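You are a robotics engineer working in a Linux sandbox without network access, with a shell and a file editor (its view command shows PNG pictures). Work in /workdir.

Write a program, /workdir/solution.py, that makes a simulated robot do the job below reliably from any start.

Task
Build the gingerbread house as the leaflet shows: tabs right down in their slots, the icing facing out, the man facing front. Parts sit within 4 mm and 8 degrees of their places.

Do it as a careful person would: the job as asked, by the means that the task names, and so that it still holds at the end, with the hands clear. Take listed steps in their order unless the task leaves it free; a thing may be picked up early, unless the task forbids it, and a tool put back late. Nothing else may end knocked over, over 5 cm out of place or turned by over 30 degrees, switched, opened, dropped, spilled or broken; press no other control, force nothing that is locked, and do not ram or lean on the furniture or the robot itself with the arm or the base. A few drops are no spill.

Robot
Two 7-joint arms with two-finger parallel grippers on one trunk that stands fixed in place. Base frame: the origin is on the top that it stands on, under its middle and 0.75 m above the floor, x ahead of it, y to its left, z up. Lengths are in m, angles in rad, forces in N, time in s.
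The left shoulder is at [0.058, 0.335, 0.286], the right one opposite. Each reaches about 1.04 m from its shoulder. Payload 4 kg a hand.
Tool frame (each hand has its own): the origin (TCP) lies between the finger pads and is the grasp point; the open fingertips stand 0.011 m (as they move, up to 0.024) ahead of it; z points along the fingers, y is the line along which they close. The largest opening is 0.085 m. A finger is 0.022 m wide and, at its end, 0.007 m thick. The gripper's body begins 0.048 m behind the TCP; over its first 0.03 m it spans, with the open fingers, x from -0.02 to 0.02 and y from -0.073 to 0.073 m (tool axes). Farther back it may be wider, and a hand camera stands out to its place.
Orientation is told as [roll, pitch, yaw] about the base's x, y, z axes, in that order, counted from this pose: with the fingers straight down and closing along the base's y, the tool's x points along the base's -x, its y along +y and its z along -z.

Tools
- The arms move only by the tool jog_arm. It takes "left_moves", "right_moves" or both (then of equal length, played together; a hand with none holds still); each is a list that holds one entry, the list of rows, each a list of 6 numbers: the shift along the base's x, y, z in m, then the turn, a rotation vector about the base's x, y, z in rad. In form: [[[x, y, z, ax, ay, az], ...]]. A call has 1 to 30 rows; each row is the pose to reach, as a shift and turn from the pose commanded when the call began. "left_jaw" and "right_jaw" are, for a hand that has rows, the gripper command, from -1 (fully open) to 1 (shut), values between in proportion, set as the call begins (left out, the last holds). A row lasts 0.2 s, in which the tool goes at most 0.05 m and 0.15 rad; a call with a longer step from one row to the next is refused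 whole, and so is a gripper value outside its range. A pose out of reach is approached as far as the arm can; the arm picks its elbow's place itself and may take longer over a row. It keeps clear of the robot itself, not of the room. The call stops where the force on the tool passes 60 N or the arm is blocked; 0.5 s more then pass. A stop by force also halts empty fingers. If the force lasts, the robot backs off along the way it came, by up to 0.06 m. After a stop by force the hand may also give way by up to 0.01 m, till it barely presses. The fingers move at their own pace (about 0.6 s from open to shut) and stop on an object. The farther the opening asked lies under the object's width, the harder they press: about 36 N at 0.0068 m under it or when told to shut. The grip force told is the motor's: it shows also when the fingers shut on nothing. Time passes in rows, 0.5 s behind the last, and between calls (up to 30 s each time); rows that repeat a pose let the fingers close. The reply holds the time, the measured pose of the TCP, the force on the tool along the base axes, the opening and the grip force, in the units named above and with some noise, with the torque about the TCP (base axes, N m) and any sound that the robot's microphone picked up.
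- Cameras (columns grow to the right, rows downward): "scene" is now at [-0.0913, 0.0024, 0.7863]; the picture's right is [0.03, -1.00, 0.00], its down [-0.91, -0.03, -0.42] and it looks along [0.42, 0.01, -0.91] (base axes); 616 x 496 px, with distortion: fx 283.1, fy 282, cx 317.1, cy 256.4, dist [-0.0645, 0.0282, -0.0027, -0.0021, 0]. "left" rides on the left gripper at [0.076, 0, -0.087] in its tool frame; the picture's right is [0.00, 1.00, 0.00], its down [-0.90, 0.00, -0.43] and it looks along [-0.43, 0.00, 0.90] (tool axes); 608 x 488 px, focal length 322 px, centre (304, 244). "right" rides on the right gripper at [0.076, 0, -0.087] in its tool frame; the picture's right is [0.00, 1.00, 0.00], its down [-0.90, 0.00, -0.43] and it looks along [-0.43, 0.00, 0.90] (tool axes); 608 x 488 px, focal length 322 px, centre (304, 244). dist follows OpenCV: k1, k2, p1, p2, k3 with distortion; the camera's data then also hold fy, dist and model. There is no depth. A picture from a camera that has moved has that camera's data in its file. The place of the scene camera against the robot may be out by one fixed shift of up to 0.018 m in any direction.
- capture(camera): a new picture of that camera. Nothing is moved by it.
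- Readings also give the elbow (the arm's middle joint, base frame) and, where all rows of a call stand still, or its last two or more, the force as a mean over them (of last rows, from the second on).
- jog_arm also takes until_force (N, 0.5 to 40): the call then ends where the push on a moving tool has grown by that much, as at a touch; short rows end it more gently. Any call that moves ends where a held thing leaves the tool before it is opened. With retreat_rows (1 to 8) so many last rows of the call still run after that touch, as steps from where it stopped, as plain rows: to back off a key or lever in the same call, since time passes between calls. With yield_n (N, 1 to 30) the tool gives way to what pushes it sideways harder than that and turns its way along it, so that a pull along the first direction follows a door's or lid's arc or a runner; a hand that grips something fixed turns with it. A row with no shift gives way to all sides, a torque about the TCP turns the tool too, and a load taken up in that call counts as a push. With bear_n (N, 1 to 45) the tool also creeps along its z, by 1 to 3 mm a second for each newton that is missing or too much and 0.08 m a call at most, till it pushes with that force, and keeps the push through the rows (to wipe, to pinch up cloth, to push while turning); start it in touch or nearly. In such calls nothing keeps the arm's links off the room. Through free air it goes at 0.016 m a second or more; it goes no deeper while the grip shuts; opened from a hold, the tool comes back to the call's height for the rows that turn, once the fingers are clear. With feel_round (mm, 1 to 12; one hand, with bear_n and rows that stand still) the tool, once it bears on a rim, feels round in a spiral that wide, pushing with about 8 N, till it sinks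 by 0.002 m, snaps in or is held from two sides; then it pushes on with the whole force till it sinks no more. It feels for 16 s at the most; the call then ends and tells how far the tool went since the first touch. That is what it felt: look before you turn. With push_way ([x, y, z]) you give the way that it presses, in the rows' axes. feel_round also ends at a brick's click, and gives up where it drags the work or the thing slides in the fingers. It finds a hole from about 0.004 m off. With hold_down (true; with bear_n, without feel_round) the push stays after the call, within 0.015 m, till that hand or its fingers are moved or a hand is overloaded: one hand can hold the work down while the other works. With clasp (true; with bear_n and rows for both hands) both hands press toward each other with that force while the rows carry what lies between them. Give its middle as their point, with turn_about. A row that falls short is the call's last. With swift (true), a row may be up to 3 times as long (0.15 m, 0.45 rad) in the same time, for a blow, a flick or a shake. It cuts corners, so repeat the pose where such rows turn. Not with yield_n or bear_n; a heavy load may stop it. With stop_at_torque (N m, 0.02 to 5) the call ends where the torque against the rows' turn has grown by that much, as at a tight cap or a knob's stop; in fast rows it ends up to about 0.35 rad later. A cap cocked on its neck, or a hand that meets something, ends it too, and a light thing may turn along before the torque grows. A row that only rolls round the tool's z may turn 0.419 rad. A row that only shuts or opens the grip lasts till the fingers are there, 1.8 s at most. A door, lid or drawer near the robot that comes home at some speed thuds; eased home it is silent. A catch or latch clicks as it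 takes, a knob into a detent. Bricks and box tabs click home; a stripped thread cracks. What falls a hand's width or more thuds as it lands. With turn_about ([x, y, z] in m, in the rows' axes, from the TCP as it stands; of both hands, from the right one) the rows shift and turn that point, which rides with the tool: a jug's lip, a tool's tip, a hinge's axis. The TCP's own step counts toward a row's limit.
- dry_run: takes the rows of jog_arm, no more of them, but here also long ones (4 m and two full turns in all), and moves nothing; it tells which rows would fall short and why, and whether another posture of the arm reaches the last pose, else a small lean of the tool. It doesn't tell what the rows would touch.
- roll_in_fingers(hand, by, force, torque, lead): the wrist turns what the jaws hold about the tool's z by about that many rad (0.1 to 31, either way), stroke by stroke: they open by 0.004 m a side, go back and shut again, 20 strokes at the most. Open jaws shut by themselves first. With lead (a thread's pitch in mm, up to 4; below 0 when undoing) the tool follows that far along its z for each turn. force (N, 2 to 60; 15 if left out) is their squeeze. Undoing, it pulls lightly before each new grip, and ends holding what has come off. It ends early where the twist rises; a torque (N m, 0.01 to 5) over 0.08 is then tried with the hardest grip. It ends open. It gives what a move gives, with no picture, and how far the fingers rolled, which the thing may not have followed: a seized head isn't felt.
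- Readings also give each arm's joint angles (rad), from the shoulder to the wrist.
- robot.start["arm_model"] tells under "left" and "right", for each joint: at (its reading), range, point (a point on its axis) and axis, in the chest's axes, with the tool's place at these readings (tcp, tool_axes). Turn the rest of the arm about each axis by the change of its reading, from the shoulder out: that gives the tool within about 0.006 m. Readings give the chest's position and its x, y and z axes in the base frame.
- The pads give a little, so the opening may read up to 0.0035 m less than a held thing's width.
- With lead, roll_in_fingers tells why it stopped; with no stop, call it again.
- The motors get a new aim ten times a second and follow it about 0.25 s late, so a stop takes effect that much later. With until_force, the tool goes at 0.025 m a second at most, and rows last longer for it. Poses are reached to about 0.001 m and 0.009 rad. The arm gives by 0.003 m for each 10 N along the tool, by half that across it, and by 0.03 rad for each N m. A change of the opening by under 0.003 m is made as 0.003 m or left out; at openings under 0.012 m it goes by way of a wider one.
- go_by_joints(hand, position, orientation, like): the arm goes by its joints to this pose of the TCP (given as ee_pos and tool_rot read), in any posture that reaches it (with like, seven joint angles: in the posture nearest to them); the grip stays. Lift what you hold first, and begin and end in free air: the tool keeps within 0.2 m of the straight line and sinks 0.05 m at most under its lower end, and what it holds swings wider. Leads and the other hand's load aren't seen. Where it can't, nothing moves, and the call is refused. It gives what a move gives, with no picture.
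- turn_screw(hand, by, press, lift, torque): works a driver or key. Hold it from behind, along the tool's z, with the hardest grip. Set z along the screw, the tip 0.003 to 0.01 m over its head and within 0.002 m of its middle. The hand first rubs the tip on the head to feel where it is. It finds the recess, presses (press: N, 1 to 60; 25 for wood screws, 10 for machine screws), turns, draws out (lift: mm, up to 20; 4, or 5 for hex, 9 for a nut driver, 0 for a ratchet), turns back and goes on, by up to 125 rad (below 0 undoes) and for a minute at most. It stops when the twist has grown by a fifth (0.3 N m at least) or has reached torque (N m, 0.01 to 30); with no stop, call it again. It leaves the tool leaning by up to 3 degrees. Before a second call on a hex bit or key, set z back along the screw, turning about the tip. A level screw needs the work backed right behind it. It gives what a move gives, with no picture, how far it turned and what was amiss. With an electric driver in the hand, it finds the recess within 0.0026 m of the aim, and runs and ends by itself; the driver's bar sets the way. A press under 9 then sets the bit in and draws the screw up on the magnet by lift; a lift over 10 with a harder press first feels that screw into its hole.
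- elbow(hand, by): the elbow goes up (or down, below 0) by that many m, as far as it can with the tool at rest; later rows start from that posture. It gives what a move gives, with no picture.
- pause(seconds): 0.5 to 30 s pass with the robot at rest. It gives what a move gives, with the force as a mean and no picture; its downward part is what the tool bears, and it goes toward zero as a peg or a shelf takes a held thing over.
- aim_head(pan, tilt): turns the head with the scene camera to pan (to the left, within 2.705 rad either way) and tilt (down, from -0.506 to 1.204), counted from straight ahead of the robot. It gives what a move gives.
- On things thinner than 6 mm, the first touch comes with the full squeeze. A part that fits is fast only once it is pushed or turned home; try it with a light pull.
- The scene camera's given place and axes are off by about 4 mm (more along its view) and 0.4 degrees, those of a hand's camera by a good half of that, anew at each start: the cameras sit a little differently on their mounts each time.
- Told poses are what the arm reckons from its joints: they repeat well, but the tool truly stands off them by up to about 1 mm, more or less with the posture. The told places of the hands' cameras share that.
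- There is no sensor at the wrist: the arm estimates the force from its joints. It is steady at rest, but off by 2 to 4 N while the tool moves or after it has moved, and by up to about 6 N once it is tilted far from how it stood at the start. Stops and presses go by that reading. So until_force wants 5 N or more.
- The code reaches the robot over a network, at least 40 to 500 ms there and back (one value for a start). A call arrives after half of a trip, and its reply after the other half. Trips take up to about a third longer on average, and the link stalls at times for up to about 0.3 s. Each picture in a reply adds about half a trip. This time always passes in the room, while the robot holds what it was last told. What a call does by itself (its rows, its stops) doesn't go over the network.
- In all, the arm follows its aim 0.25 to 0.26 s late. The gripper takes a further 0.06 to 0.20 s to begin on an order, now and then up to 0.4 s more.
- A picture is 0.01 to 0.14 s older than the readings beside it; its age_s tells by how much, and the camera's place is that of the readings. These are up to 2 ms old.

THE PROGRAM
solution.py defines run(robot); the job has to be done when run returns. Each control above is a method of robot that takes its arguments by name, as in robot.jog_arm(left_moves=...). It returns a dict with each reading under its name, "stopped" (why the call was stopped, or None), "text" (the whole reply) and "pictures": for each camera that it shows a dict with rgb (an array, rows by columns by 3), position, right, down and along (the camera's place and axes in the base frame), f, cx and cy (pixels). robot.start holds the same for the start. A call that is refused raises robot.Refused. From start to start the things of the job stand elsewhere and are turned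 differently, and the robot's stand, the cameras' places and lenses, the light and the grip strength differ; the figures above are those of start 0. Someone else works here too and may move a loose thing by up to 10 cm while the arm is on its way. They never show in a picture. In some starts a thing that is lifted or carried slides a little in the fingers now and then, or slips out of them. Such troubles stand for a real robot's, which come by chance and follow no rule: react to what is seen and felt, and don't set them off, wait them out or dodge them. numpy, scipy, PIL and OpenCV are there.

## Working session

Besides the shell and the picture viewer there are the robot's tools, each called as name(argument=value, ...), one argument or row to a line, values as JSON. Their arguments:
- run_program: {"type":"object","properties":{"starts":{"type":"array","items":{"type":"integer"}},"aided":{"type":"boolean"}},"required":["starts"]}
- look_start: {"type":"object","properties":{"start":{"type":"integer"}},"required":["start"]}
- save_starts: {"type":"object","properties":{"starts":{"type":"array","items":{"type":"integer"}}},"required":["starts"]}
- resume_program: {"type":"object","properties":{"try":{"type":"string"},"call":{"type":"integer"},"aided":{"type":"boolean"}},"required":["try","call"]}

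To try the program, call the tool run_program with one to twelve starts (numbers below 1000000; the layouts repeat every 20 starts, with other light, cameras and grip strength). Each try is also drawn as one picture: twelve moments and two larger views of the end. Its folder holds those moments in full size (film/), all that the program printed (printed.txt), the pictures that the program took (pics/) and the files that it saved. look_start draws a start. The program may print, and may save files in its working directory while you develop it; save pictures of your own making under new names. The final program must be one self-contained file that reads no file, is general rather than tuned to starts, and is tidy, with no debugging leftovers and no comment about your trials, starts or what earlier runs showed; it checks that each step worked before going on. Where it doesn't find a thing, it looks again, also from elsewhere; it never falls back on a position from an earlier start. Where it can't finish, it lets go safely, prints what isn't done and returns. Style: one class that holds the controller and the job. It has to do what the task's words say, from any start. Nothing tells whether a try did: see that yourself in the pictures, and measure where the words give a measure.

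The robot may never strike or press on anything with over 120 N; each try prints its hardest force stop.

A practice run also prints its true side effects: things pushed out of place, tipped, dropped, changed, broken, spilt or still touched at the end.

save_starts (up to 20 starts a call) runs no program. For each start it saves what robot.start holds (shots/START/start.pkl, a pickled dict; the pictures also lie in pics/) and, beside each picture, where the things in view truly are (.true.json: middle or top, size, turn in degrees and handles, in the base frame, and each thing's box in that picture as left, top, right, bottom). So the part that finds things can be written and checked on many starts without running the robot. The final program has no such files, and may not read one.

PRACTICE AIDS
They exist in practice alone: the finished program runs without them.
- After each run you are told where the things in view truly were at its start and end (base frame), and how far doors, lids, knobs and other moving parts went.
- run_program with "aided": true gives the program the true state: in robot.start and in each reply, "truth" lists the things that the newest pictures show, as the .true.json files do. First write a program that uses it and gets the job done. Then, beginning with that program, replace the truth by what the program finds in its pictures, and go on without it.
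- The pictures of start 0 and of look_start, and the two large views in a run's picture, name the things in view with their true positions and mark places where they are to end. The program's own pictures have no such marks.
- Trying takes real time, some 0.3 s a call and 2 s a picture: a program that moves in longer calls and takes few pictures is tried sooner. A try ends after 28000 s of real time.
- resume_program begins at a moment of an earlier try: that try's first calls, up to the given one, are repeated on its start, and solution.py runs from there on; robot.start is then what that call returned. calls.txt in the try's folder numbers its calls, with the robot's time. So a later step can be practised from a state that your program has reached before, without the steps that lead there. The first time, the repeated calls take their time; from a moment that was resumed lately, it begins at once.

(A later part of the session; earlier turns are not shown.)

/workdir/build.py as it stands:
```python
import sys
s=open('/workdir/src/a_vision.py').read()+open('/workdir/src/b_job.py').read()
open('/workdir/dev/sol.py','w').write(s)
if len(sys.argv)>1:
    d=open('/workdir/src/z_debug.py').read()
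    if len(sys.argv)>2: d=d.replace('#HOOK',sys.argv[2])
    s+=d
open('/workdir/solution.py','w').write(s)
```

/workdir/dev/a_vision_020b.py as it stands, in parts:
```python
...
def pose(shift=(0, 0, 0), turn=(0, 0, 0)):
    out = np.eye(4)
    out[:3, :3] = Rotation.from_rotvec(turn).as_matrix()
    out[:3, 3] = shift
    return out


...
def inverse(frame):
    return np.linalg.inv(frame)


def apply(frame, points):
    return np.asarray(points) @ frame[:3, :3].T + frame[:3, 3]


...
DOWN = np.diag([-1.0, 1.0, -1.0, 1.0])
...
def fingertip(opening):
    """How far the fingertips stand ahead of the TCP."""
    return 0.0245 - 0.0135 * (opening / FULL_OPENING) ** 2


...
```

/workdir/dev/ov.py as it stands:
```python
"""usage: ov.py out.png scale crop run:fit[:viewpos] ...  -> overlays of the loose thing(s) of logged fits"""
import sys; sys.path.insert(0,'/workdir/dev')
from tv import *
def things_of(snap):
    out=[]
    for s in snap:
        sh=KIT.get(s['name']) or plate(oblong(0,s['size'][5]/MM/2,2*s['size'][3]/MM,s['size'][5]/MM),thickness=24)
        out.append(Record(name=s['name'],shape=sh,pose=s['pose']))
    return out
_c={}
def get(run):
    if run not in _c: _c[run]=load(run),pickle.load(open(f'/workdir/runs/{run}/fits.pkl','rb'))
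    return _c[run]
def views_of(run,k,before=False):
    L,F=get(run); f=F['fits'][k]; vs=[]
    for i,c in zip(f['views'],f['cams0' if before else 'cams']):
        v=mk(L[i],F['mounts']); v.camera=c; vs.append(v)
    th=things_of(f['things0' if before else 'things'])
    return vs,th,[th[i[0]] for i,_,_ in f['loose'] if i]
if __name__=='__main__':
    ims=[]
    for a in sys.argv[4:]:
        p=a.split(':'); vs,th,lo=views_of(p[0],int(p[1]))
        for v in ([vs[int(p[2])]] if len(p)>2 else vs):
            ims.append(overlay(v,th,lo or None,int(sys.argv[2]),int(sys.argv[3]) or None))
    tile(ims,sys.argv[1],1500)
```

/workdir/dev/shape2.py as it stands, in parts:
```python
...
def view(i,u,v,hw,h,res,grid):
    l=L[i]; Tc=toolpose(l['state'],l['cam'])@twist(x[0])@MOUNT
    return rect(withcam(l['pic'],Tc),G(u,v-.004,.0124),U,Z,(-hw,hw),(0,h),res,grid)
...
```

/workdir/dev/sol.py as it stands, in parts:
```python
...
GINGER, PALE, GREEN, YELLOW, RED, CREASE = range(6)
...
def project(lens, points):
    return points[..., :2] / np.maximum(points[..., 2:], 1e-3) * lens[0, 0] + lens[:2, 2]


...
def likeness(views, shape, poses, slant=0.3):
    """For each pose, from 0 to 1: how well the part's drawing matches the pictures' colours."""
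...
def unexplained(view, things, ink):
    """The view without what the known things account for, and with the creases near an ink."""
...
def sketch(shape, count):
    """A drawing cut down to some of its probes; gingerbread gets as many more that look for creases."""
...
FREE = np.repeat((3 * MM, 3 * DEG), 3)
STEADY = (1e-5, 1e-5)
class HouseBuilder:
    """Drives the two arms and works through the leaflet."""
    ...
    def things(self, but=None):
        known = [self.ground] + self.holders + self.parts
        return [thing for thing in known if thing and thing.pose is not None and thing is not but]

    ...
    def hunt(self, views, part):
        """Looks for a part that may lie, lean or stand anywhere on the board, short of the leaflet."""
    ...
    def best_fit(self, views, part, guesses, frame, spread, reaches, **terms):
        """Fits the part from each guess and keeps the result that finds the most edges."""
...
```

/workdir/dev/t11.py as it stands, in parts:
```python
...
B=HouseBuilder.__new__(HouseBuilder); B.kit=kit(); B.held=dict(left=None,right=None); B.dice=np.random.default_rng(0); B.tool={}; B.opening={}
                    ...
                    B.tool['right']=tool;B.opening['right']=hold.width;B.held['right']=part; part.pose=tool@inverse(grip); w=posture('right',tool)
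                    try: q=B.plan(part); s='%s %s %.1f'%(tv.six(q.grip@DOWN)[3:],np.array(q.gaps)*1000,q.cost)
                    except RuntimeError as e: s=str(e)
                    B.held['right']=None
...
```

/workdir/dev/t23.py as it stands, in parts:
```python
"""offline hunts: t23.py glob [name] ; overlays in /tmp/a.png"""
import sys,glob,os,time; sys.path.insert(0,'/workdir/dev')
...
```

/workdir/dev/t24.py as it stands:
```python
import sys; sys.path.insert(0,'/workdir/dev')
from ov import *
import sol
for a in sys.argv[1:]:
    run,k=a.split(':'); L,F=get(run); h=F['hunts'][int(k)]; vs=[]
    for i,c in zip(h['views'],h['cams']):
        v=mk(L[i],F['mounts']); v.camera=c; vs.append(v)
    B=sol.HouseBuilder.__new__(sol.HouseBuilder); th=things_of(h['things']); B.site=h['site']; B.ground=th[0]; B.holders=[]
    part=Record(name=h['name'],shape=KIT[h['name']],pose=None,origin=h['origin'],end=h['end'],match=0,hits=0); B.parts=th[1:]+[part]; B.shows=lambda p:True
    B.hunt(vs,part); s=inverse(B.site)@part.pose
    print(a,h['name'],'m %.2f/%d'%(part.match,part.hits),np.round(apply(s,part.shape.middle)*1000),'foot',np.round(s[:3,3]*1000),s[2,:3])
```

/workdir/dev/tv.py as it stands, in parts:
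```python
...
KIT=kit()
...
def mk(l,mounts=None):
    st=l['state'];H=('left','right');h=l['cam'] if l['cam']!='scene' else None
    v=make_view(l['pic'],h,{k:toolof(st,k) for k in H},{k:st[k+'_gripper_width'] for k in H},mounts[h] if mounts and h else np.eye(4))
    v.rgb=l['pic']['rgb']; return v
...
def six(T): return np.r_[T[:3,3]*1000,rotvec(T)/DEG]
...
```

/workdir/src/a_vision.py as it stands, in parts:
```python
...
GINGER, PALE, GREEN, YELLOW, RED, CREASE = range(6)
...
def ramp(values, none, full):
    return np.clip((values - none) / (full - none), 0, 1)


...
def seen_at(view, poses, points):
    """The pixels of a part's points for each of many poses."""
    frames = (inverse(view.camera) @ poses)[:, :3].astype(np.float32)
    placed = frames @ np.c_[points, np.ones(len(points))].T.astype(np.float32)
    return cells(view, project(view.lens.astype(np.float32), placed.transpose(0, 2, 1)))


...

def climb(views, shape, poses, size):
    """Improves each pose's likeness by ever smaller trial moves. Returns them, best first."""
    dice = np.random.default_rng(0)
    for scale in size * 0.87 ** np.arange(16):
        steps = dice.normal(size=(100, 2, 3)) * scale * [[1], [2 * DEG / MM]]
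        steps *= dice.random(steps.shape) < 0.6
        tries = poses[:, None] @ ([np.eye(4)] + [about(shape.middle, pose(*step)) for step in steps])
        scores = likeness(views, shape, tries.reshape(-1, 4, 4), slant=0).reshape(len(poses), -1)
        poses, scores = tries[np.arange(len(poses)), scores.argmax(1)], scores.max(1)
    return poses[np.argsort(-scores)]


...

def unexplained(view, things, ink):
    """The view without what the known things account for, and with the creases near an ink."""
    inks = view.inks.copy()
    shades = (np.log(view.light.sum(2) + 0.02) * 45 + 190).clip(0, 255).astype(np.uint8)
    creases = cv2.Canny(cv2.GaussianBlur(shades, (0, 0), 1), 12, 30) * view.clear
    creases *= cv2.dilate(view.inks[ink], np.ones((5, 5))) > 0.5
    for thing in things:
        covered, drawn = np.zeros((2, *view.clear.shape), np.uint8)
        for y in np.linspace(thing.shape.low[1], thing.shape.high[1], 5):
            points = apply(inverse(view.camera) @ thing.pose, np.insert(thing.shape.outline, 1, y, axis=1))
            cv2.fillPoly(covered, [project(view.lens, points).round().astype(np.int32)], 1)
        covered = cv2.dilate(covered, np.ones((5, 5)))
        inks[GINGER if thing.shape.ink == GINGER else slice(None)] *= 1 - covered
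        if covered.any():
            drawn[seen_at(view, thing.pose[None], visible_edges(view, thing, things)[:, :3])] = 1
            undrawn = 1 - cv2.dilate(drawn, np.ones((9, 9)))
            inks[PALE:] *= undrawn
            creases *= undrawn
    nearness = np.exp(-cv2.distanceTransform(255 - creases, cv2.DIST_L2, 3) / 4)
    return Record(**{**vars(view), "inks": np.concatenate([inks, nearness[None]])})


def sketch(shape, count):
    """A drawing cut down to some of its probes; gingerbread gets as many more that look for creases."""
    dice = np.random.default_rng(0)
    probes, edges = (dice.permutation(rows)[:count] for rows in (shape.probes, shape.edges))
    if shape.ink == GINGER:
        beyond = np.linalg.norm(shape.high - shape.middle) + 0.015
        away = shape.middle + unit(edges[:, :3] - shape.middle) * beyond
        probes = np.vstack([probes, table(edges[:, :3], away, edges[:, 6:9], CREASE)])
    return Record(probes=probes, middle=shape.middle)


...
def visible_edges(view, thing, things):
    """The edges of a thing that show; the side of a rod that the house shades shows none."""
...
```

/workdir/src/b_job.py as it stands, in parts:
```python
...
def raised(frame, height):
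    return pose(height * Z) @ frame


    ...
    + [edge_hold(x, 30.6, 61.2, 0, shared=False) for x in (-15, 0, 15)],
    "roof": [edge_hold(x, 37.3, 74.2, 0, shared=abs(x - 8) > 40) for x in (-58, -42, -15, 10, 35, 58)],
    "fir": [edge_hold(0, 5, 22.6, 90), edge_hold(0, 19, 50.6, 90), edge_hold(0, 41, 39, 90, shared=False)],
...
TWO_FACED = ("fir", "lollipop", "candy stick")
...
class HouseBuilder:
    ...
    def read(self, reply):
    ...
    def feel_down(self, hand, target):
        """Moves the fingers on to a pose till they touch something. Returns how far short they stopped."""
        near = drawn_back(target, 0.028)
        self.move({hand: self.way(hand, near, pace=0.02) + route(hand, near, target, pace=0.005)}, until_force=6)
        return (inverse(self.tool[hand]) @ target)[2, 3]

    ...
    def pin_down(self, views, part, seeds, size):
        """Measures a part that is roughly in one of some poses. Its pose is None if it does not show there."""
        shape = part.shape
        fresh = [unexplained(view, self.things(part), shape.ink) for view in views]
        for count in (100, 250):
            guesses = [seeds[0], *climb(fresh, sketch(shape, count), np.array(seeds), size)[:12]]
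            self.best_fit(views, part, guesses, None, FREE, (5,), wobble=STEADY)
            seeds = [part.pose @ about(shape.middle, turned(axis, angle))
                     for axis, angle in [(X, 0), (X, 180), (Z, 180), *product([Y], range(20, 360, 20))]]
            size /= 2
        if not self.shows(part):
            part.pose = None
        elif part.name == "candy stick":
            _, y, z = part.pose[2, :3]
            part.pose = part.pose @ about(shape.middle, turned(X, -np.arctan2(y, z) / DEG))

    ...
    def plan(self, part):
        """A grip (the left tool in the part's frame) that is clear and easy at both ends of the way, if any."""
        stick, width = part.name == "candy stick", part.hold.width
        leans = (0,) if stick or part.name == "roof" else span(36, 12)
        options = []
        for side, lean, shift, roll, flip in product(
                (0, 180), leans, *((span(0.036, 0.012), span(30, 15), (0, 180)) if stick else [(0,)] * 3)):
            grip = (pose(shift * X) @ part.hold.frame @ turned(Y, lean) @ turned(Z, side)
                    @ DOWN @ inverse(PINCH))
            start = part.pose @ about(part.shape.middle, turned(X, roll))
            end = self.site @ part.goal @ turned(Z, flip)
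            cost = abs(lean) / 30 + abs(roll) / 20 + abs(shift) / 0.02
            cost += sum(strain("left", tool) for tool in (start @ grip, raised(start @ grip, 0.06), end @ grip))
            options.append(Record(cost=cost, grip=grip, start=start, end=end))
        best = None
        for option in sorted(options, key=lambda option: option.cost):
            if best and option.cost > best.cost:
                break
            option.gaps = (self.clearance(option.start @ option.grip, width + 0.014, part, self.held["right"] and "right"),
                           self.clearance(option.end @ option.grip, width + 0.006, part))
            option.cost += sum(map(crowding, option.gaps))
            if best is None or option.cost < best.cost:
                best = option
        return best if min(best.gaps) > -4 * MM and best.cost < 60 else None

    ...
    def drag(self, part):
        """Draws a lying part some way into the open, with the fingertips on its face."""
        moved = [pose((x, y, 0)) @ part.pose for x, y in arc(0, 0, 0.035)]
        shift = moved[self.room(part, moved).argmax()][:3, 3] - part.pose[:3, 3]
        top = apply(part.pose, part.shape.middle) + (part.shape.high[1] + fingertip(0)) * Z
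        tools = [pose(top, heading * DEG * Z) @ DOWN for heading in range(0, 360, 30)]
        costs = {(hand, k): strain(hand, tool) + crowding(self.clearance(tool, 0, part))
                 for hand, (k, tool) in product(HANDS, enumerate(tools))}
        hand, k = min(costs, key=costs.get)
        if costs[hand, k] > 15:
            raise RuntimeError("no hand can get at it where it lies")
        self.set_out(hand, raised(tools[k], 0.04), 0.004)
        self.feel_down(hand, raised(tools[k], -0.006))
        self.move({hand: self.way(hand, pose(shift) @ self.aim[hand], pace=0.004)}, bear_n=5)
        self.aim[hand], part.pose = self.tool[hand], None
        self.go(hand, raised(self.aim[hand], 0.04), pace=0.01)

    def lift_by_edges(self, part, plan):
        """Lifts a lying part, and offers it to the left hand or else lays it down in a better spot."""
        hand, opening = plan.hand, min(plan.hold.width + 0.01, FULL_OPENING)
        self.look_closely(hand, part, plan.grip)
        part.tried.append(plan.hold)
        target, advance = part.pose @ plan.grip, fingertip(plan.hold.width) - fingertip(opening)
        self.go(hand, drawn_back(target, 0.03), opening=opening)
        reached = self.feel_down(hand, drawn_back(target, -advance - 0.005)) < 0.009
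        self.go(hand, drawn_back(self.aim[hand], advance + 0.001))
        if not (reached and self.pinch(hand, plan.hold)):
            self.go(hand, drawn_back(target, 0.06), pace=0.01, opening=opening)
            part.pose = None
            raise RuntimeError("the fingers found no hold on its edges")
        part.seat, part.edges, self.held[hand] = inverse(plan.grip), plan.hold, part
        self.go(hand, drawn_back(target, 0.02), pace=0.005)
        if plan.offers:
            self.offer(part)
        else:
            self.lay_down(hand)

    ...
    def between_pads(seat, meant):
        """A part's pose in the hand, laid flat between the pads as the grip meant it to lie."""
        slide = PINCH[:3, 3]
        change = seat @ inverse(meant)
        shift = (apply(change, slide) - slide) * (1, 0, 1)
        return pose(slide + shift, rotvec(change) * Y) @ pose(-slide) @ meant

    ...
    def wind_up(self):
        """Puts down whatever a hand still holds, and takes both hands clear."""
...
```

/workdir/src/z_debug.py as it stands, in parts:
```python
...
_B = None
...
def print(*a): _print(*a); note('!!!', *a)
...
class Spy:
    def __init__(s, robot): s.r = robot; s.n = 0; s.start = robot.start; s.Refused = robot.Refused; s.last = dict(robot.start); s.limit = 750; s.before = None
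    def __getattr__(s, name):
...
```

```bash
cd /workdir; python3 - <<'E'
s=open('src/b_job.py').read()
def rep(old,new):
    global s
    assert s.count(old)==1,(s.count(old),old); s=s.replace(old,new)
rep("shared=abs(x - 8) > 40) for x in (-58, -42, -15, 10, 35, 58)]","shared=abs(x) > 40) for x in (-60, -50, -25, 0, 25, 50, 60)]")
rep('''        part.seat, part.edges, self.held[hand] = inverse(plan.grip), plan.hold, part
''','''        part.seat = self.between_pads(inverse(self.tool[hand]) @ part.pose, inverse(plan.grip))
        part.edges, self.held[hand] = plan.hold, part
''')
rep('''        top = apply(part.pose, part.shape.middle) + (part.shape.high[1] + fingertip(0)) * Z
''','''        corners = apply(part.pose, np.insert(part.shape.outline, 1, 0, axis=1))
        top = corners[corners[:, 2] > corners[:, 2].max() - 0.01].mean(0)
        top[2] += part.shape.high[1] * abs(part.pose[2, 1]) + fingertip(0)
''')
rep('''"""Draws a lying part some way into the open, with the fingertips on its face."""''','''"""Draws a part some way into the open, with the fingertips on its top."""''')
rep("self.feel_down(hand, raised(tools[k], -0.006))","self.feel_down(hand, raised(tools[k], -0.01))")
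open('src/b_job.py','w').write(s)
s=open('src/z_debug.py').read()
rep("s.limit = 750","s.limit = 1000")
open('src/z_debug.py','w').write(s)
s=open('dev/t11.py').read()
s=s.replace("try: q=B.plan(part); s='%s %s %.1f'%(tv.six(q.grip@DOWN)[3:],np.array(q.gaps)*1000,q.cost)\n                    except RuntimeError as e: s=str(e)","q=B.plan(part); s=q and '%s %s %.1f'%(tv.six(q.grip@DOWN)[3:],np.array(q.gaps)*1000,q.cost)")
open('dev/t11.py','w').write(s)
E
cat > dev/hook6.py <<'E'
_B.drop_rate = {'*': .17, 'lollipop': .3}
def inst(part, real=_B.install):
    ok = real(part)
    if not ok and part.name in TWO_FACED + ('man',): _B.wind_up(); return True
    return ok
_B.install = inst
E
python3 build.py; python3 dev/t11.py | cut -c1-150 | head -75; python3 dev/t24.py 020_start144:10 020_start144:13
```

```text
park left 0.640307199492676 -0.9190478513186155
park right 0.6164252003942229 -0.6793412718439233
window gable [-240.   90.    0.] [  0.    0.  120.5   0.    0.    0. ] [39.5 55.1] 0.434 -1.07 | 0.409 1.45 0.4
       [ 0.   0.  -2.5] -90 0 0.49 -1.32 gap 44 [-18.82  -0.   179.01] [287.38  53.59] 0.8
       [ 0.   0.  -2.5] -90 180 0.49 1.82 gap 44 [-18.82  -0.   179.01] [287.38  53.59] 0.8
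       [ 0.   0.  -2.5] 90 0 0.49 -1.32 gap 44 [ 0. 12.  0.] [287.38  53.59] 0.8
       [ 0.   0.  -2.5] 90 180 0.49 1.82 gap 44 [ 0. 12.  0.] [287.38  53.59] 0.8
door gable [-240.  -35.    0.] [  0.    0.  120.5   0.    0.    0. ] [39.5  44.52] 0.541 -1.19 | 0.502 -1.67 0.4
       [ 0.   0.  -2.5] -90 0 0.49 -1.32 gap 44 [-18.82  -0.   179.01] [287.38  43.53] 0.8
       [ 0.   0.  -2.5] -90 180 0.49 1.82 gap 44 [-18.82  -0.   179.01] [287.38  43.53] 0.8
       [ 0.   0.  -2.5] 90 0 0.49 -1.32 gap 44 [ 0. 12.  0.] [287.38  43.58] 0.8
       [ 0.   0.  -2.5] 90 180 0.49 1.82 gap 44 [ 0. 12.  0.] [287.38  43.58] 0.8
wall [230. -15.   0.] [  0.    0.   68.5   0.    0.  180. ] [35.  13.5] 0.548 1.03 | 0.437 0.01 0.2
       [-41.    0.   35.4] -90 0 0.49 0.25 gap 55 [  0.   0. 180.] [ 0.19 13.5 ] 7.6
       [-41.    0.   35.4] -90 180 0.49 -2.89 gap 40 [  0.   0. 180.] [ 0.19 13.5 ] 7.6
       [-41.    0.   35.4] 90 0 0.49 -2.89 gap 40 [ 18.82   0.   179.01] [8.62 3.7 ] 2.6
       [-41.    0.   35.4] 90 180 0.49 0.25 gap 55 [ 18.82   0.   179.01] [8.62 3.7 ] 2.6
       [41.   0.  35.4] -90 0 0.49 0.25 gap 55 [-18.82  -0.   179.01] [8.62 3.6 ] 2.4
       [41.   0.  35.4] -90 180 0.49 -2.89 gap 40 [-18.82  -0.   179.01] [8.62 3.6 ] 2.4
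       [41.   0.  35.4] 90 0 0.49 -2.89 gap 40 [  0.   0. 180.] [ 0.19 13.5 ] 7.9
       [41.   0.  35.4] 90 180 0.49 0.25 gap 55 [  0.   0. 180.] [ 0.19 13.5 ] 7.9
wall [230.  90.   0.] [ 0.   0.  68.5  0.   0.   0. ] [35.  13.5] 0.463 -2.23 | 0.448 -0.23 0.5
       [-41.    0.   35.4] -90 0 0.49 0.25 gap 55 [0. 0. 0.] [ 0.19 13.5 ] 7.9
       [-41.    0.   35.4] -90 180 0.49 -2.89 gap 40 [0. 0. 0.] [ 0.19 13.5 ] 7.9
       [-41.    0.   35.4] 90 0 0.49 -2.89 gap 40 [ 0. 12.  0.] [8.62 3.7 ] 2.4
       [-41.    0.   35.4] 90 180 0.49 0.25 gap 55 [ 0. 12.  0.] [8.62 3.7 ] 2.4
       [41.   0.  35.4] -90 0 0.49 0.25 gap 55 [  0. -12.   0.] [8.62 3.6 ] 2.6
       [41.   0.  35.4] -90 180 0.49 -2.89 gap 40 [  0. -12.   0.] [8.62 3.6 ] 2.6
       [41.   0.  35.4] 90 0 0.49 -2.89 gap 40 [0. 0. 0.] [ 0.19 13.5 ] 7.6
       [41.   0.  35.4] 90 180 0.49 0.25 gap 55 [0. 0. 0.] [ 0.19 13.5 ] 7.6
roof [-380.   25.   90.] [ 8.   0.  82.5  0.   0.   0. ] [39.5  20.26] 0.544 0.68 | 0.448 0.33 0.2
       [-60.    0.   37.3] -90 0 0.49 0.25 gap 55 [0. 0. 0.] [25.09 20.26] 2.5
       [-60.    0.   37.3] -90 180 0.49 -2.89 gap 40 [0. 0. 0.] [25.09 20.26] 2.5
       [-60.    0.   37.3] 90 0 0.49 -2.89 gap 40 [0. 0. 0.] [25.09 20.26] 0.2
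       [-60.    0.   37.3] 90 180 0.49 0.25 gap 55 [0. 0. 0.] [25.09 20.26] 0.2
       [-50.    0.   37.3] -90 0 0.49 0.25 gap 55 [0. 0. 0.] [15.14 20.26] 1.9
       [-50.    0.   37.3] -90 180 0.49 -2.89 gap 40 [0. 0. 0.] [15.14 20.26] 1.9
       [-50.    0.   37.3] 90 0 0.49 -2.89 gap 40 [0. 0. 0.] [15.14 20.26] 0.2
       [-50.    0.   37.3] 90 180 0.49 0.25 gap 55 [0. 0. 0.] [15.14 20.26] 0.2
roof [365.  25. -90.] [  8.    0.   82.5   0.    0.  180. ] [39.5  -2.12] 0.607 -0.77 | 0.499 -0.50 12.6
       [-60.    0.   37.3] -90 0 0.49 0.25 gap 55 [  0.   0. 180.] [25.09 -2.12] 14.6
       [-60.    0.   37.3] -90 180 0.49 -2.89 gap 40 [  0.   0. 180.] [25.09 -2.12] 14.6
       [-60.    0.   37.3] 90 0 0.49 -2.89 gap 40 [  0.   0. 180.] [25.09 -2.12] 12.8
       [-60.    0.   37.3] 90 180 0.49 0.25 gap 55 [  0.   0. 180.] [25.09 -2.12] 12.8
       [-50.    0.   37.3] -90 0 0.49 0.25 gap 55 [  0.   0. 180.] [15.14 -2.12] 14.0
       [-50.    0.   37.3] -90 180 0.49 -2.89 gap 40 [  0.   0. 180.] [15.14 -2.12] 14.0
       [-50.    0.   37.3] 90 0 0.49 -2.89 gap 40 [  0.   0. 180.] [15.14 -2.12] 12.8
       [-50.    0.   37.3] 90 180 0.49 0.25 gap 55 [  0.   0. 180.] [15.14 -2.12] 12.8
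candy stick [ 100. -170.    0.] [  0.    0.   27.5   0.    0.  180. ] [8.68 3.1 ] 0.636 1.34 | 0.464 -0.11 2.1
lollipop [ 195. -140.    0.] [  0.    0.   82.5   0.    0.  180. ] [39.5 25.1] 0.645 1.18 | 0.458 1.22 0.4
       [0. 0. 8.] -90 0 0.49 -1.32 gap 42 [  0.   0. 180.] [40.58 25.1 ] 0.3
       [0. 0. 8.] -90 180 0.49 1.82 gap 54 [  0.   0. 180.] [25.27 25.1 ] 0.3
       [0. 0. 8.] 90 0 0.49 -1.32 gap 42 [0. 0. 0.] [40.58 22.5 ] 0.4
       [0. 0. 8.] 90 180 0.49 1.82 gap 54 [0. 0. 0.] [25.27 22.5 ] 0.4
       [ 0.  0. 18.] -90 0 0.49 -1.32 gap 42 [  0.   0. 180.] [26.61 25.1 ] 0.3
       [ 0.  0. 18.] -90 180 0.49 1.82 gap 54 [  0.   0. 180.] [19.11 25.1 ] 0.3
       [ 0.  0. 18.] 90 0 0.49 -1.32 gap 42 [0. 0. 0.] [26.61 22.5 ] 0.4
       [ 0.  0. 18.] 90 180 0.49 1.82 gap 54 [0. 0. 0.] [19.11 22.5 ] 0.4
lollipop [ 360. -140.    0.] [ -7.12   0.    80.99 -37.42  -0.   176.07] [39.   23.53] 0.653 1.13 | 0.466 2.00 1.2
       [0. 0. 8.] -90 0 0.49 -1.32 gap 42 [  0.   0. 180.] [40.58 22.5 ] 0.4
       [0. 0. 8.] -90 180 0.49 1.82 gap 54 [  0.   0. 180.] [25.27 22.5 ] 0.4
       [0. 0. 8.] 90 0 0.49 -1.32 gap 42 [0. 0. 0.] [40.58 25.1 ] 0.3
       [0. 0. 8.] 90 180 0.49 1.82 gap 54 [0. 0. 0.] [25.27 25.1 ] 0.3
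       [ 0.  0. 18.] -90 0 0.49 -1.32 gap 42 [  0.   0. 180.] [26.61 22.5 ] 0.4
       [ 0.  0. 18.] -90 180 0.49 1.82 gap 54 [  0.   0. 180.] [19.11 22.5 ] 0.4
       [ 0.  0. 18.] 90 0 0.49 -1.32 gap 42 [0. 0. 0.] [26.61 25.1 ] 0.3
       [ 0.  0. 18.] 90 180 0.49 1.82 gap 54 [0. 0. 0.] [19.11 25.1 ] 0.3
man [-195. -150.    0.] [-0.   -3.64 58.12  9.42 -9.42 89.64] [18.55  9.79] 0.686 0.22 | 0.599 -0.02 1.4
   show 0.5830121683070973 -1.1879281232660268
       [ 0.  0. 12.] -90 0 0.49 -1.32 gap 42 [ 9.42 -9.42 89.64] [12.06  9.79] 3.0
       [ 0.  0. 12.] -90 180 0.49 1.82 gap 54 [ 9.42 -9.42 89.64] [-0.66  9.79] 12.3
       [ 0.  0. 12.] 90 0 0.49 -1.32 gap 42 [ 9.42 -9.42 89.64] [13.88  9.79] 1.2
       [ 0.  0. 12.] 90 180 0.49 1.82 gap 54 [ 9.42 -9.42 89.64] [13.88  9.79] 1.2
fir [-280. -150.    0.] [ 0.   0.  78.5  0.   0.   0. ] [39.5  14.05] 0.650 -1.20 | 0.529 -1.48 0.4
       [0. 0. 5.] -90 0 0.49 -1.32 gap 42 [  0.   0. 180.] [39.   14.05] 0.3
020_start144:10 lollipop m 0.40/224 [ 143. -106.   -8.] foot [  84. -106.  -11.] [-0.17 -0.98  0.05]
020_start144:13 lollipop m 0.38/210 [ 141. -108.   -8.] foot [  82. -105.  -11.] [ 0.07 -1.    0.05]
```

```bash
cd /workdir; grep -h "plan roof" runs/0[12][09]_*/detail.txt | sed 's/.*gaps//' | tr -d '[]' | awk '{print $2}' | sort -n | head -5 | tr '\n' ' '; cat > /tmp/t.py <<'E'
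import sys; sys.path.insert(0,'/workdir/dev')
from ov import *
import sol
L,F=get('020_start144'); res=None
for k in (8,10):
    h=F['hunts'][k]; vs=[]
    for i,c in zip(h['views'],h['cams']):
        v=mk(L[i],F['mounts']); v.camera=c; vs.append(v)
    B=sol.HouseBuilder.__new__(sol.HouseBuilder); th=things_of(h['things']); B.site=h['site']; B.ground=th[0]; B.holders=[]
    part=Record(name=h['name'],shape=KIT[h['name']],pose=None,origin=h['origin'],end=h['end'],match=0,hits=0); B.parts=th[1:]+[part]; B.shows=lambda p:True
    B.hunt(vs,part); found=part.pose
    if res is None: res=found
    fresh=[unexplained(v,B.things(part),part.shape.ink) for v in vs]
    for p in (found,res):
        B.best_fit(vs,part,[p],None,FREE,(5,),wobble=STEADY); print(k,part.hits,part.match,likeness(fresh,sketch(part.shape,250),p[None],slant=0),likeness(fresh,sketch(part.shape,250),part.pose[None],slant=0))
    print(len(part.shape.probes),(part.shape.probes[:,9]==PALE).sum())
ims=[]
for v,f in zip(vs,fresh):
    c=project(v.lens,apply(inverse(v.camera)@res,part.shape.middle)).astype(int)
    if 60<c[0]<540 and 60<c[1]<420:
        sl=np.s_[c[1]-60:c[1]+60,c[0]-60:c[0]+60]
        ims.append(np.vstack([(v.light[sl]**(1/2.2)*255).astype(np.uint8)[...,::-1],np.repeat((f.inks[PALE][sl]*255).astype(np.uint8)[...,None],3,2)]))
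cv2.imwrite('/tmp/a.png',cv2.resize(np.hstack(ims),None,fx=2,fy=2))
E
python3 /tmp/t.py
```

```text
-3.42 -3.42 -3.36 -3.36 -3.24 Traceback (most recent call last):
  File "/tmp/t.py", line 15, in <module>
    B.best_fit(vs,part,[p],None,FREE,(5,),wobble=STEADY); print(k,part.hits,part.match,likeness(fresh,sketch(part.shape,250),p[None],slant=0),likeness(fresh,sketch(part.shape,250),part.pose[None],slant=0))
                                ^^^^
NameError: name 'FREE' is not defined. Did you mean: 'GREEN'?
```

View /tmp/a.png

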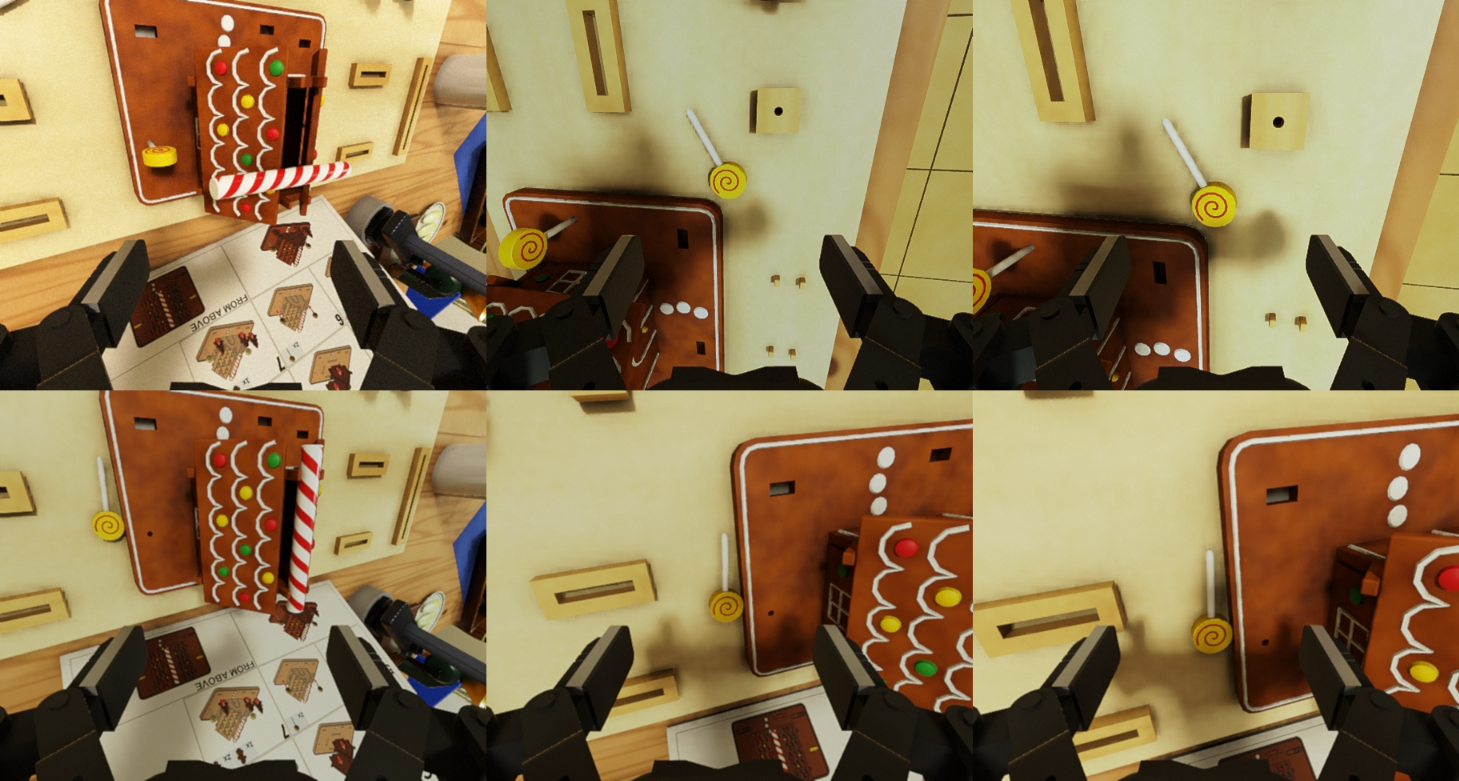

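```bash
cd /workdir; sed -i 's/return best if min(best.gaps) > -4 \* MM and best.cost < 60 else None/return best if best.gaps[0] > -4 * MM and best.cost < 60 else None/' src/b_job.py; sed -i 's/None,FREE,(5,),wobble=STEADY/None,sol.FREE,(5,),wobble=sol.STEADY/' /tmp/t.py; python3 /tmp/t.py
```

```text
8 219.0 0.3896797153024911 [0.51] [0.47]
8 219.0 0.3896797153024911 [0.51] [0.47]
30 10
10 227.0 0.40319715808170514 [0.56] [0.56]
10 229.0 0.40747330960854095 [0.52] [0.49]
30 10
```

View /tmp/a.png

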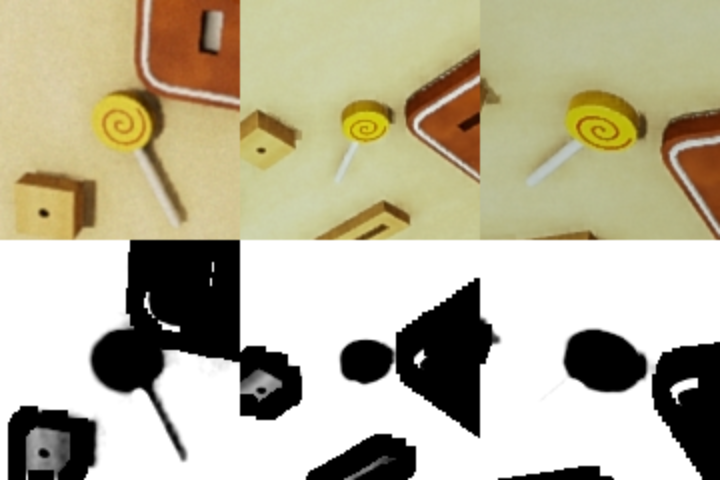

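```bash
cd /workdir; python3 - <<'E'
s=open('src/a_vision.py').read()
def rep(old,new):
    global s
    assert s.count(old)==1,(s.count(old),old); s=s.replace(old,new)
rep('''    inks = view.inks.copy()
''','''    inks = view.inks.copy()
    blueness = ((view.light[..., 2] + 1e-3) / (view.light[..., 0] + 1e-3)) ** (1 / 2.2)
    blueness = (cv2.GaussianBlur(blueness, (0, 0), 0.8) * 150).clip(0, 255).astype(np.uint8)
    inks[PALE] *= ramp(cv2.subtract(blueness, cv2.medianBlur(blueness, 25)) / 150, 0.03, 0.12)
''')
rep('''"""The view without what the known things account for, and with the creases near an ink."""''','''"""The view without the pale board and what known things account for, with the creases near an ink."""''')
rep('''def climb(views, shape, poses, size):
    """Improves each pose's likeness by ever smaller trial moves. Returns them, best first."""''','''def climb(views, shape, poses, size):
    """Improves each pose's likeness by ever smaller trial moves. Returns the best ones."""''')
rep("    return poses[np.argsort(-scores)]","    return [poses[k] for k in np.argsort(-scores)[:12] if scores[k] >= scores.max() - 0.25 * abs(scores.max())]")
open('src/a_vision.py','w').write(s)
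s=open('src/b_job.py').read()
rep('''            guesses = [seeds[0], *climb(fresh, sketch(shape, count), np.array(seeds), size)[:12]]
''','''            guesses = climb(fresh, sketch(shape, count), np.array(seeds), size)
''')
open('src/b_job.py','w').write(s)
E
python3 build.py; export OMP_NUM_THREADS=1 OPENBLAS_NUM_THREADS=1
(OUT=/tmp/a.png timeout 570 python3 dev/t23.py "020_*" > /tmp/o1 2>&1 && python3 dev/t24.py 020_start144:8 020_start144:10 020_start144:13 020_start137:1 020_start137:2 >> /tmp/o1 2>&1 &  OUT=/tmp/b.png timeout 570 python3 dev/t23.py "019_*,016_*" > /tmp/o2 2>&1; wait); cat /tmp/o1 /tmp/o2
```

```text
020 136 0 lollipop m 0.41/280 [-165.   22.    1.] [0.93 0.31 0.17] 8s old 0.38/267  [-166    24    -2.]
020 136 1 man m 0.70/493 [-192.  -78.   24.] [0.01 0.   1.  ] 38s old 0.19/140 False
020 137 0 lollipop m 0.47/357 [139.  19.  -8.] [-0.02 -1.   -0.03] 8s old 0.45/348  [139   19   -8.]
020 138 0 roof m 0.67/783 [79. 20. 37.] [-0.   -0.25  0.97] 42s old 0.19/147 False
020 139 0 roof m 0.79/899 [127.  -5.  29.] [-0.4   0.92  0.02] 44s old 0.79/902  [127   -5   29.]
020 139 2 lollipop m 0.54/483 [161.  32.  -9.] [-0.01  1.   -0.05] 8s old 0.53/476  [161   32   -9.]
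020 139 4 man m 0.67/330 [-192. -142.   35.] [-0.01  0.01  1.  ] 38s old 0.63/301  [-192  -142    35.]
020 141 0 wall m 0.77/924 [-174.   23.   18.] [0.01 0.02 1.  ] 51s old 0.31/271  [ 89  156   58.]
020 142 0 lollipop m 0.49/141 [ 199. -143.   46.] [ 0.89 -0.02  0.46] 6s old 0.35/87  [ 199  -144    46.]
020 144 0 candy stick m 0.17/153 [ 19.  41. 122.] [-0.68  0.    0.73] 11s old 0.06/105  [120   83   11.]
020 144 7 lollipop m 0.44/333 [171. -60.   0.] [-0.96  0.22  0.19] 6s old 0.48/357  [171  -60   -0.]
020_start144:8 lollipop m 0.50/312 [ 143. -107.   -8.] foot [195. -77.  -9.] [ 0.   -1.    0.02]
020_start144:10 lollipop m 0.45/281 [ 142. -107.   -8.] foot [194. -78. -10.] [-0.02 -1.    0.03]
020_start144:13 lollipop m 0.44/247 [ 141. -108.   -8.] foot [192. -77.  -9.] [0.01 1.   0.02]
020_start137:1 lollipop m 0.42/338 [140.  20.  -6.] foot [134. -40.  -6.] [-0.4  -0.91 -0.  ]
020_start137:2 lollipop m 0.44/347 [140.  20.  -7.] foot [134. -40.  -7.] [ 0.35  0.94 -0.01]
016 121 0 wall m 0.69/761 [153.  52.  -2.] [-0.22  0.97  0.01] 55s old 0.69/770  [153   52   -2.]
016 122 0 lollipop m 0.72/510 [102. -52.   6.] [ 0.12  0.99 -0.01] 8s old 0.70/441  [102  -52    5.]
016 123 0 fir m 0.55/192 [-281. -149.   28.] [-0.    0.01  1.  ] 48s old 0.51/178  [-281  -149    28.]
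016 124 0 fir m 0.63/212 [-281. -150.   28.] [-0.    0.01  1.  ] 54s old 0.58/200  [-281  -150    28.]
016 124 1 wall m 0.68/1027 [98. 22. 31.] [ 0.01 -0.    1.  ] 57s old 0.50/455  [107  184   19.]
016 125 0 man m 0.78/358 [-224. -139.   -2.] [ 0.32  0.94 -0.14] 47s old 0.78/357  [-224  -139    -2.]
016 126 0 lollipop m 0.63/533 [160.   1.  -9.] [-0.1   0.99 -0.02] 7s old 0.38/264  [160    2   -9.]
019 129 0 lollipop m 0.51/404 [217.  31.  -0.] [ 0.97 -0.18  0.14] 7s old 0.45/290  [217   32   -0.]
019 133 0 candy stick m 0.34/377 [  0.  24. 113.] [ 0. -0.  1.] 10s old 0.22/394  [  1   24  112.]
019 133 1 lollipop m 0.60/552 [184.  16.  -9.] [ 0.07 -1.   -0.02] 7s old 0.48/343  [184   16   -9.]
```

```bash
cd /workdir; python3 - <<'E'
s=open('src/b_job.py').read()
def rep(old,new):
    global s
    assert s.count(old)==1,(s.count(old),old); s=s.replace(old,new)
rep('''            guesses = climb(fresh, sketch(shape, count), np.array(seeds), size)
''','''            guesses = [seeds[0], *climb(fresh, sketch(shape, count), np.array(seeds), size)]
''')
rep("for count in (100, 250):\n            guesses","for count in (100, 250, 250):\n            guesses")
open('src/b_job.py','w').write(s)
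E
python3 build.py; cat > /tmp/t.py <<'E'
import sys; sys.path.insert(0,'/workdir/dev')
import sol, numpy as np
real=sol.climb
def climb(views,shape,poses,size):
    out=real(views,shape,poses,size); print('  ',len(poses),np.round(sol.likeness(views,shape,np.array(out),slant=0),2)); return out
sol.climb=climb
sys.argv=['','020_start144:0','020_start144:1','020_start144:2','020_start144:10','020_start144:7','020_start142:0','020_start136:0']
exec(open('dev/t24.py').read())
E
python3 /tmp/t.py
```

```text
   52 [0.16 0.16 0.16 0.16 0.15 0.15 0.15 0.14 0.14 0.14 0.14 0.14]
   20 [0.21 0.2  0.2  0.2  0.2  0.19 0.19 0.18 0.16]
   20 [0.2  0.18 0.17 0.16]
020_start144:0 candy stick m 0.35/391 [ 15.  44. 116.] foot [ 15.  44. 108.] [-0. -0.  1.]
   52 [0.2  0.19 0.16 0.15]
   20 [0.2  0.2  0.19 0.18 0.18 0.18 0.17 0.15]
   20 [0.2  0.2  0.19 0.17]
020_start144:1 candy stick m 0.33/371 [ 15.  44. 116.] foot [ 15.  44. 108.] [ 0. -0.  1.]
   52 [0.18 0.17 0.17 0.17 0.16 0.15 0.14 0.14 0.14 0.14]
   20 [0.17 0.16 0.16 0.15 0.15 0.15 0.15 0.15 0.15 0.14 0.14 0.13]
   20 [0.16 0.16 0.16 0.16 0.16 0.15 0.15 0.15 0.13 0.13 0.12 0.12]
020_start144:2 candy stick m 0.19/105 [-19.  67.  70.] foot [-15.  62.  66.] [0.85 0.   0.52]
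   52 [0.94 0.94 0.94 0.94 0.93 0.93 0.93 0.93 0.93 0.75 0.72 0.72]
   20 [0.94 0.94 0.94 0.94 0.93 0.72 0.72 0.72 0.71 0.71 0.71]
   20 [0.94 0.94 0.94 0.72 0.72 0.71 0.71]
020_start144:10 lollipop m 0.44/271 [ 142. -107.   -8.] foot [194. -77. -10.] [-0.05 -1.    0.04]
   52 [0.59 0.59 0.59 0.59 0.58 0.57 0.56 0.56 0.56 0.55 0.55 0.55]
   20 [0.6  0.59 0.59 0.59 0.58 0.48 0.46]
   20 [0.6  0.6  0.59 0.48 0.45 0.45]
020_start144:7 lollipop m 0.43/324 [171. -60.  -0.] foot [ 156. -117.  -11.] [-0.93  0.3   0.18]
   52 [0.56 0.46 0.45 0.44 0.44 0.44 0.42]
   20 [0.67 0.65 0.65 0.64 0.63 0.63 0.62 0.62 0.62 0.61 0.59 0.59]
   20 [0.68 0.67 0.66 0.66 0.63 0.62 0.61 0.61 0.59 0.59 0.58 0.57]
020_start142:0 lollipop m 0.65/158 [ 199. -142.   46.] foot [ 194. -140.  -14.] [-0.08  0.05  1.  ]
   52 [0.84 0.83 0.83 0.82 0.82 0.81 0.74 0.7  0.69 0.68 0.67 0.66]
   20 [0.84 0.84 0.84 0.84 0.83 0.64 0.64 0.64 0.63]
   20 [0.84 0.84 0.84 0.64 0.64 0.64]
020_start136:0 lollipop m 0.52/360 [-165.   22.   -0.] foot [-224.   20.   -9.] [0.99 0.07 0.15]
```

```bash
cd /workdir; python3 - <<'E'
s=open('src/a_vision.py').read()
def rep(old,new):
    global s
    assert s.count(old)==1,(s.count(old),old); s=s.replace(old,new)
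rep('''    shades = (np.log''','''    if ink == RED:
        inks[RED] = cv2.morphologyEx(inks[RED], cv2.MORPH_CLOSE, cv2.getStructuringElement(cv2.MORPH_ELLIPSE, (15, 15)))
    shades = (np.log''')
open('src/a_vision.py','w').write(s)
E
python3 build.py; sed -i "s/^sys.argv=.*/sys.argv=['','020_start144:0','020_start144:1','020_start144:2','020_start144:3','020_start144:5','019_start133:0']/" /tmp/t.py; python3 /tmp/t.py
```

```text
   52 [0.23 0.22 0.21 0.21 0.21 0.19 0.19 0.19 0.18 0.18]
   20 [0.25 0.21 0.21 0.21 0.2  0.2  0.2  0.2  0.2  0.2  0.2  0.2 ]
   20 [0.21 0.21 0.21 0.2  0.2  0.2  0.2  0.2  0.19 0.17]
020_start144:0 candy stick m 0.35/394 [ 15.  44. 116.] foot [ 15.  44. 108.] [-0. -0.  1.]
   52 [0.28 0.22 0.22 0.21]
   20 [0.26 0.24 0.23 0.23 0.23 0.22 0.22 0.22 0.22 0.22 0.22 0.21]
   20 [0.26 0.25 0.25 0.24 0.24 0.24 0.23 0.23 0.23 0.22 0.22 0.21]
020_start144:1 candy stick m 0.18/152 [ 4. 51. 97.] foot [ 0. 45. 94.] [-0.93  0.    0.38]
   52 [0.28 0.27 0.26 0.24 0.22 0.22]
   20 [0.26 0.25 0.25 0.24 0.24 0.24 0.23 0.23 0.23 0.23 0.22 0.22]
   20 [0.25 0.25 0.24 0.24 0.24 0.24 0.23 0.23 0.23 0.22 0.22 0.2 ]
020_start144:2 candy stick m 0.17/120 [ -3.  52. 100.] foot [ 2. 48. 96.] [-0.81 -0.    0.58]
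   52 [0.27 0.24 0.23 0.23 0.21 0.21 0.21 0.21]
   20 [0.24 0.24 0.24 0.24 0.24 0.23 0.23 0.23 0.22 0.22 0.22 0.2 ]
   20 [0.25 0.24 0.23 0.22 0.22 0.21 0.21 0.2  0.2  0.2  0.2  0.2 ]
020_start144:3 candy stick m 0.32/356 [ 15.  44. 116.] foot [ 15.  44. 108.] [-0. -0.  1.]
   52 [0.28 0.23 0.23 0.23 0.22 0.22 0.22 0.22 0.22]
   20 [0.25 0.25 0.25 0.25 0.24 0.24 0.23 0.22 0.21 0.21 0.21 0.2 ]
   20 [0.26 0.22 0.21 0.21 0.21 0.21 0.21 0.2  0.2 ]
020_start144:5 candy stick m 0.31/355 [ 14.  45. 114.] foot [ 15.  45. 106.] [0.03 0.   1.  ]
   52 [0.3  0.3  0.28 0.27 0.27 0.25]
   20 [0.24 0.24 0.24 0.24 0.24 0.23 0.23 0.23 0.23 0.23 0.22 0.21]
   20 [0.24 0.24 0.24 0.24 0.24 0.23 0.23 0.23 0.23 0.23 0.2 ]
019_start133:0 candy stick m 0.34/377 [  0.  24. 113.] foot [  0.  24. 105.] [-0. -0.  1.]
```

```bash
cd /workdir; python3 - <<'E'
s=open('src/a_vision.py').read()
i=s.index("def unexplained("); j=s.index("def sketch(")
s=s[:i]+'''def creases(view, ink):
    """Where the brightness steps, on or near an ink."""
    shades = (np.log(view.light.sum(2) + 0.02) * 45 + 190).clip(0, 255).astype(np.uint8)
    steps = cv2.Canny(cv2.GaussianBlur(shades, (0, 0), 1), 12, 30) > 0
    return steps & view.clear & (cv2.dilate(view.inks[ink], np.ones((5, 5))) > 0.5)


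def whiteness(view):
    """How much whiter than its surroundings each pixel is."""
    blueness = ((view.light[..., 2] + 1e-3) / (view.light[..., 0] + 1e-3)) ** (1 / 2.2)
    blueness = (cv2.GaussianBlur(blueness, (0, 0), 0.8) * 150).clip(0, 255).astype(np.uint8)
    return ramp(cv2.subtract(blueness, cv2.medianBlur(blueness, 25)), 4, 18)


def unexplained(view, things, ink):
    """The view without what the known things account for, made ready for finding a part of some ink."""
    inks = np.concatenate([view.inks, creases(view, ink)[None]])
    inks[PALE] *= whiteness(view)
    drawn = np.zeros(inks.shape, np.uint8)
    for thing in things:
        for y in np.linspace(thing.shape.low[1], thing.shape.high[1], 5):
            points = apply(inverse(view.camera) @ thing.pose, np.insert(thing.shape.outline, 1, y, axis=1))
            cv2.fillPoly(drawn[thing.shape.ink], [project(view.lens, points).round().astype(np.int32)], 1)
        edges = visible_edges(view, thing, things)
        rows, columns = seen_at(view, thing.pose[None], edges[:, :3])
        drawn[edges[:, 14].astype(int), rows, columns] = drawn[CREASE, rows, columns] = 1
    inks *= [1 - cv2.dilate(marks, np.ones((9, 9))) for marks in drawn]
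    if ink == RED:
        inks[RED] = cv2.morphologyEx(inks[RED], cv2.MORPH_CLOSE, np.ones((13, 13)))
    inks[CREASE] = np.exp(-cv2.distanceTransform((inks[CREASE] == 0).astype(np.uint8), cv2.DIST_L2, 3) / 4)
    return Record(**{**vars(view), "inks": inks})


'''+s[j:]
open('src/a_vision.py','w').write(s)
E
python3 build.py;  python3 /tmp/t.py
```

```text
   52 [0.4  0.4  0.34 0.33 0.31 0.31 0.31]
   20 [0.39 0.39 0.39 0.38 0.38 0.38 0.38 0.38 0.38 0.38 0.38 0.36]
   20 [0.39 0.39 0.39 0.39 0.38 0.38 0.38 0.37 0.37 0.34 0.33 0.33]
020_start144:0 candy stick m 0.34/390 [ 15.  44. 116.] foot [ 15.  44. 108.] [-0. -0.  1.]
   52 [0.4  0.4  0.34 0.33 0.33 0.32 0.31]
   20 [0.39 0.39 0.39 0.39 0.39 0.39 0.38 0.38 0.38 0.38 0.36 0.36]
   20 [0.39 0.39 0.39 0.39 0.39 0.38 0.38 0.38 0.32 0.32 0.32 0.3 ]
020_start144:1 candy stick m 0.33/370 [ 15.  44. 116.] foot [ 15.  44. 108.] [ 0. -0.  1.]
   52 [0.4  0.4  0.33 0.31]
   20 [0.4  0.39 0.39 0.39 0.39 0.39 0.39 0.39 0.38 0.38 0.37 0.35]
   20 [0.4  0.4  0.39 0.39 0.39 0.39 0.38 0.38 0.38 0.34 0.32]
020_start144:2 candy stick m 0.32/360 [ 15.  44. 116.] foot [ 15.  44. 108.] [ 0. -0.  1.]
   52 [0.41 0.39 0.33 0.32 0.32]
   20 [0.39 0.39 0.39 0.39 0.39 0.39 0.38 0.38 0.38 0.38 0.38 0.36]
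   20 [0.4  0.4  0.39 0.39 0.39 0.39 0.38 0.38 0.38 0.32]
020_start144:3 candy stick m 0.32/359 [ 15.  44. 116.] foot [ 15.  44. 108.] [-0. -0.  1.]
   52 [0.42 0.42 0.34 0.33 0.32]
   20 [0.39 0.39 0.39 0.39 0.39 0.39 0.39 0.39 0.39 0.38 0.38 0.35]
   20 [0.4  0.39 0.39 0.39 0.39 0.39 0.39 0.39 0.39 0.31 0.3  0.3 ]
020_start144:5 candy stick m 0.31/355 [ 15.  44. 116.] foot [ 15.  44. 108.] [0.01 0.   1.  ]
   52 [0.42 0.39 0.38 0.32]
   20 [0.37 0.37 0.37 0.37 0.36 0.36 0.36 0.36 0.36 0.36 0.36 0.36]
   20 [0.37 0.37 0.37 0.37 0.37 0.37 0.37 0.37 0.36 0.36]
019_start133:0 candy stick m 0.34/371 [  0.  24. 113.] foot [  0.  24. 105.] [-0.01 -0.    1.  ]
```

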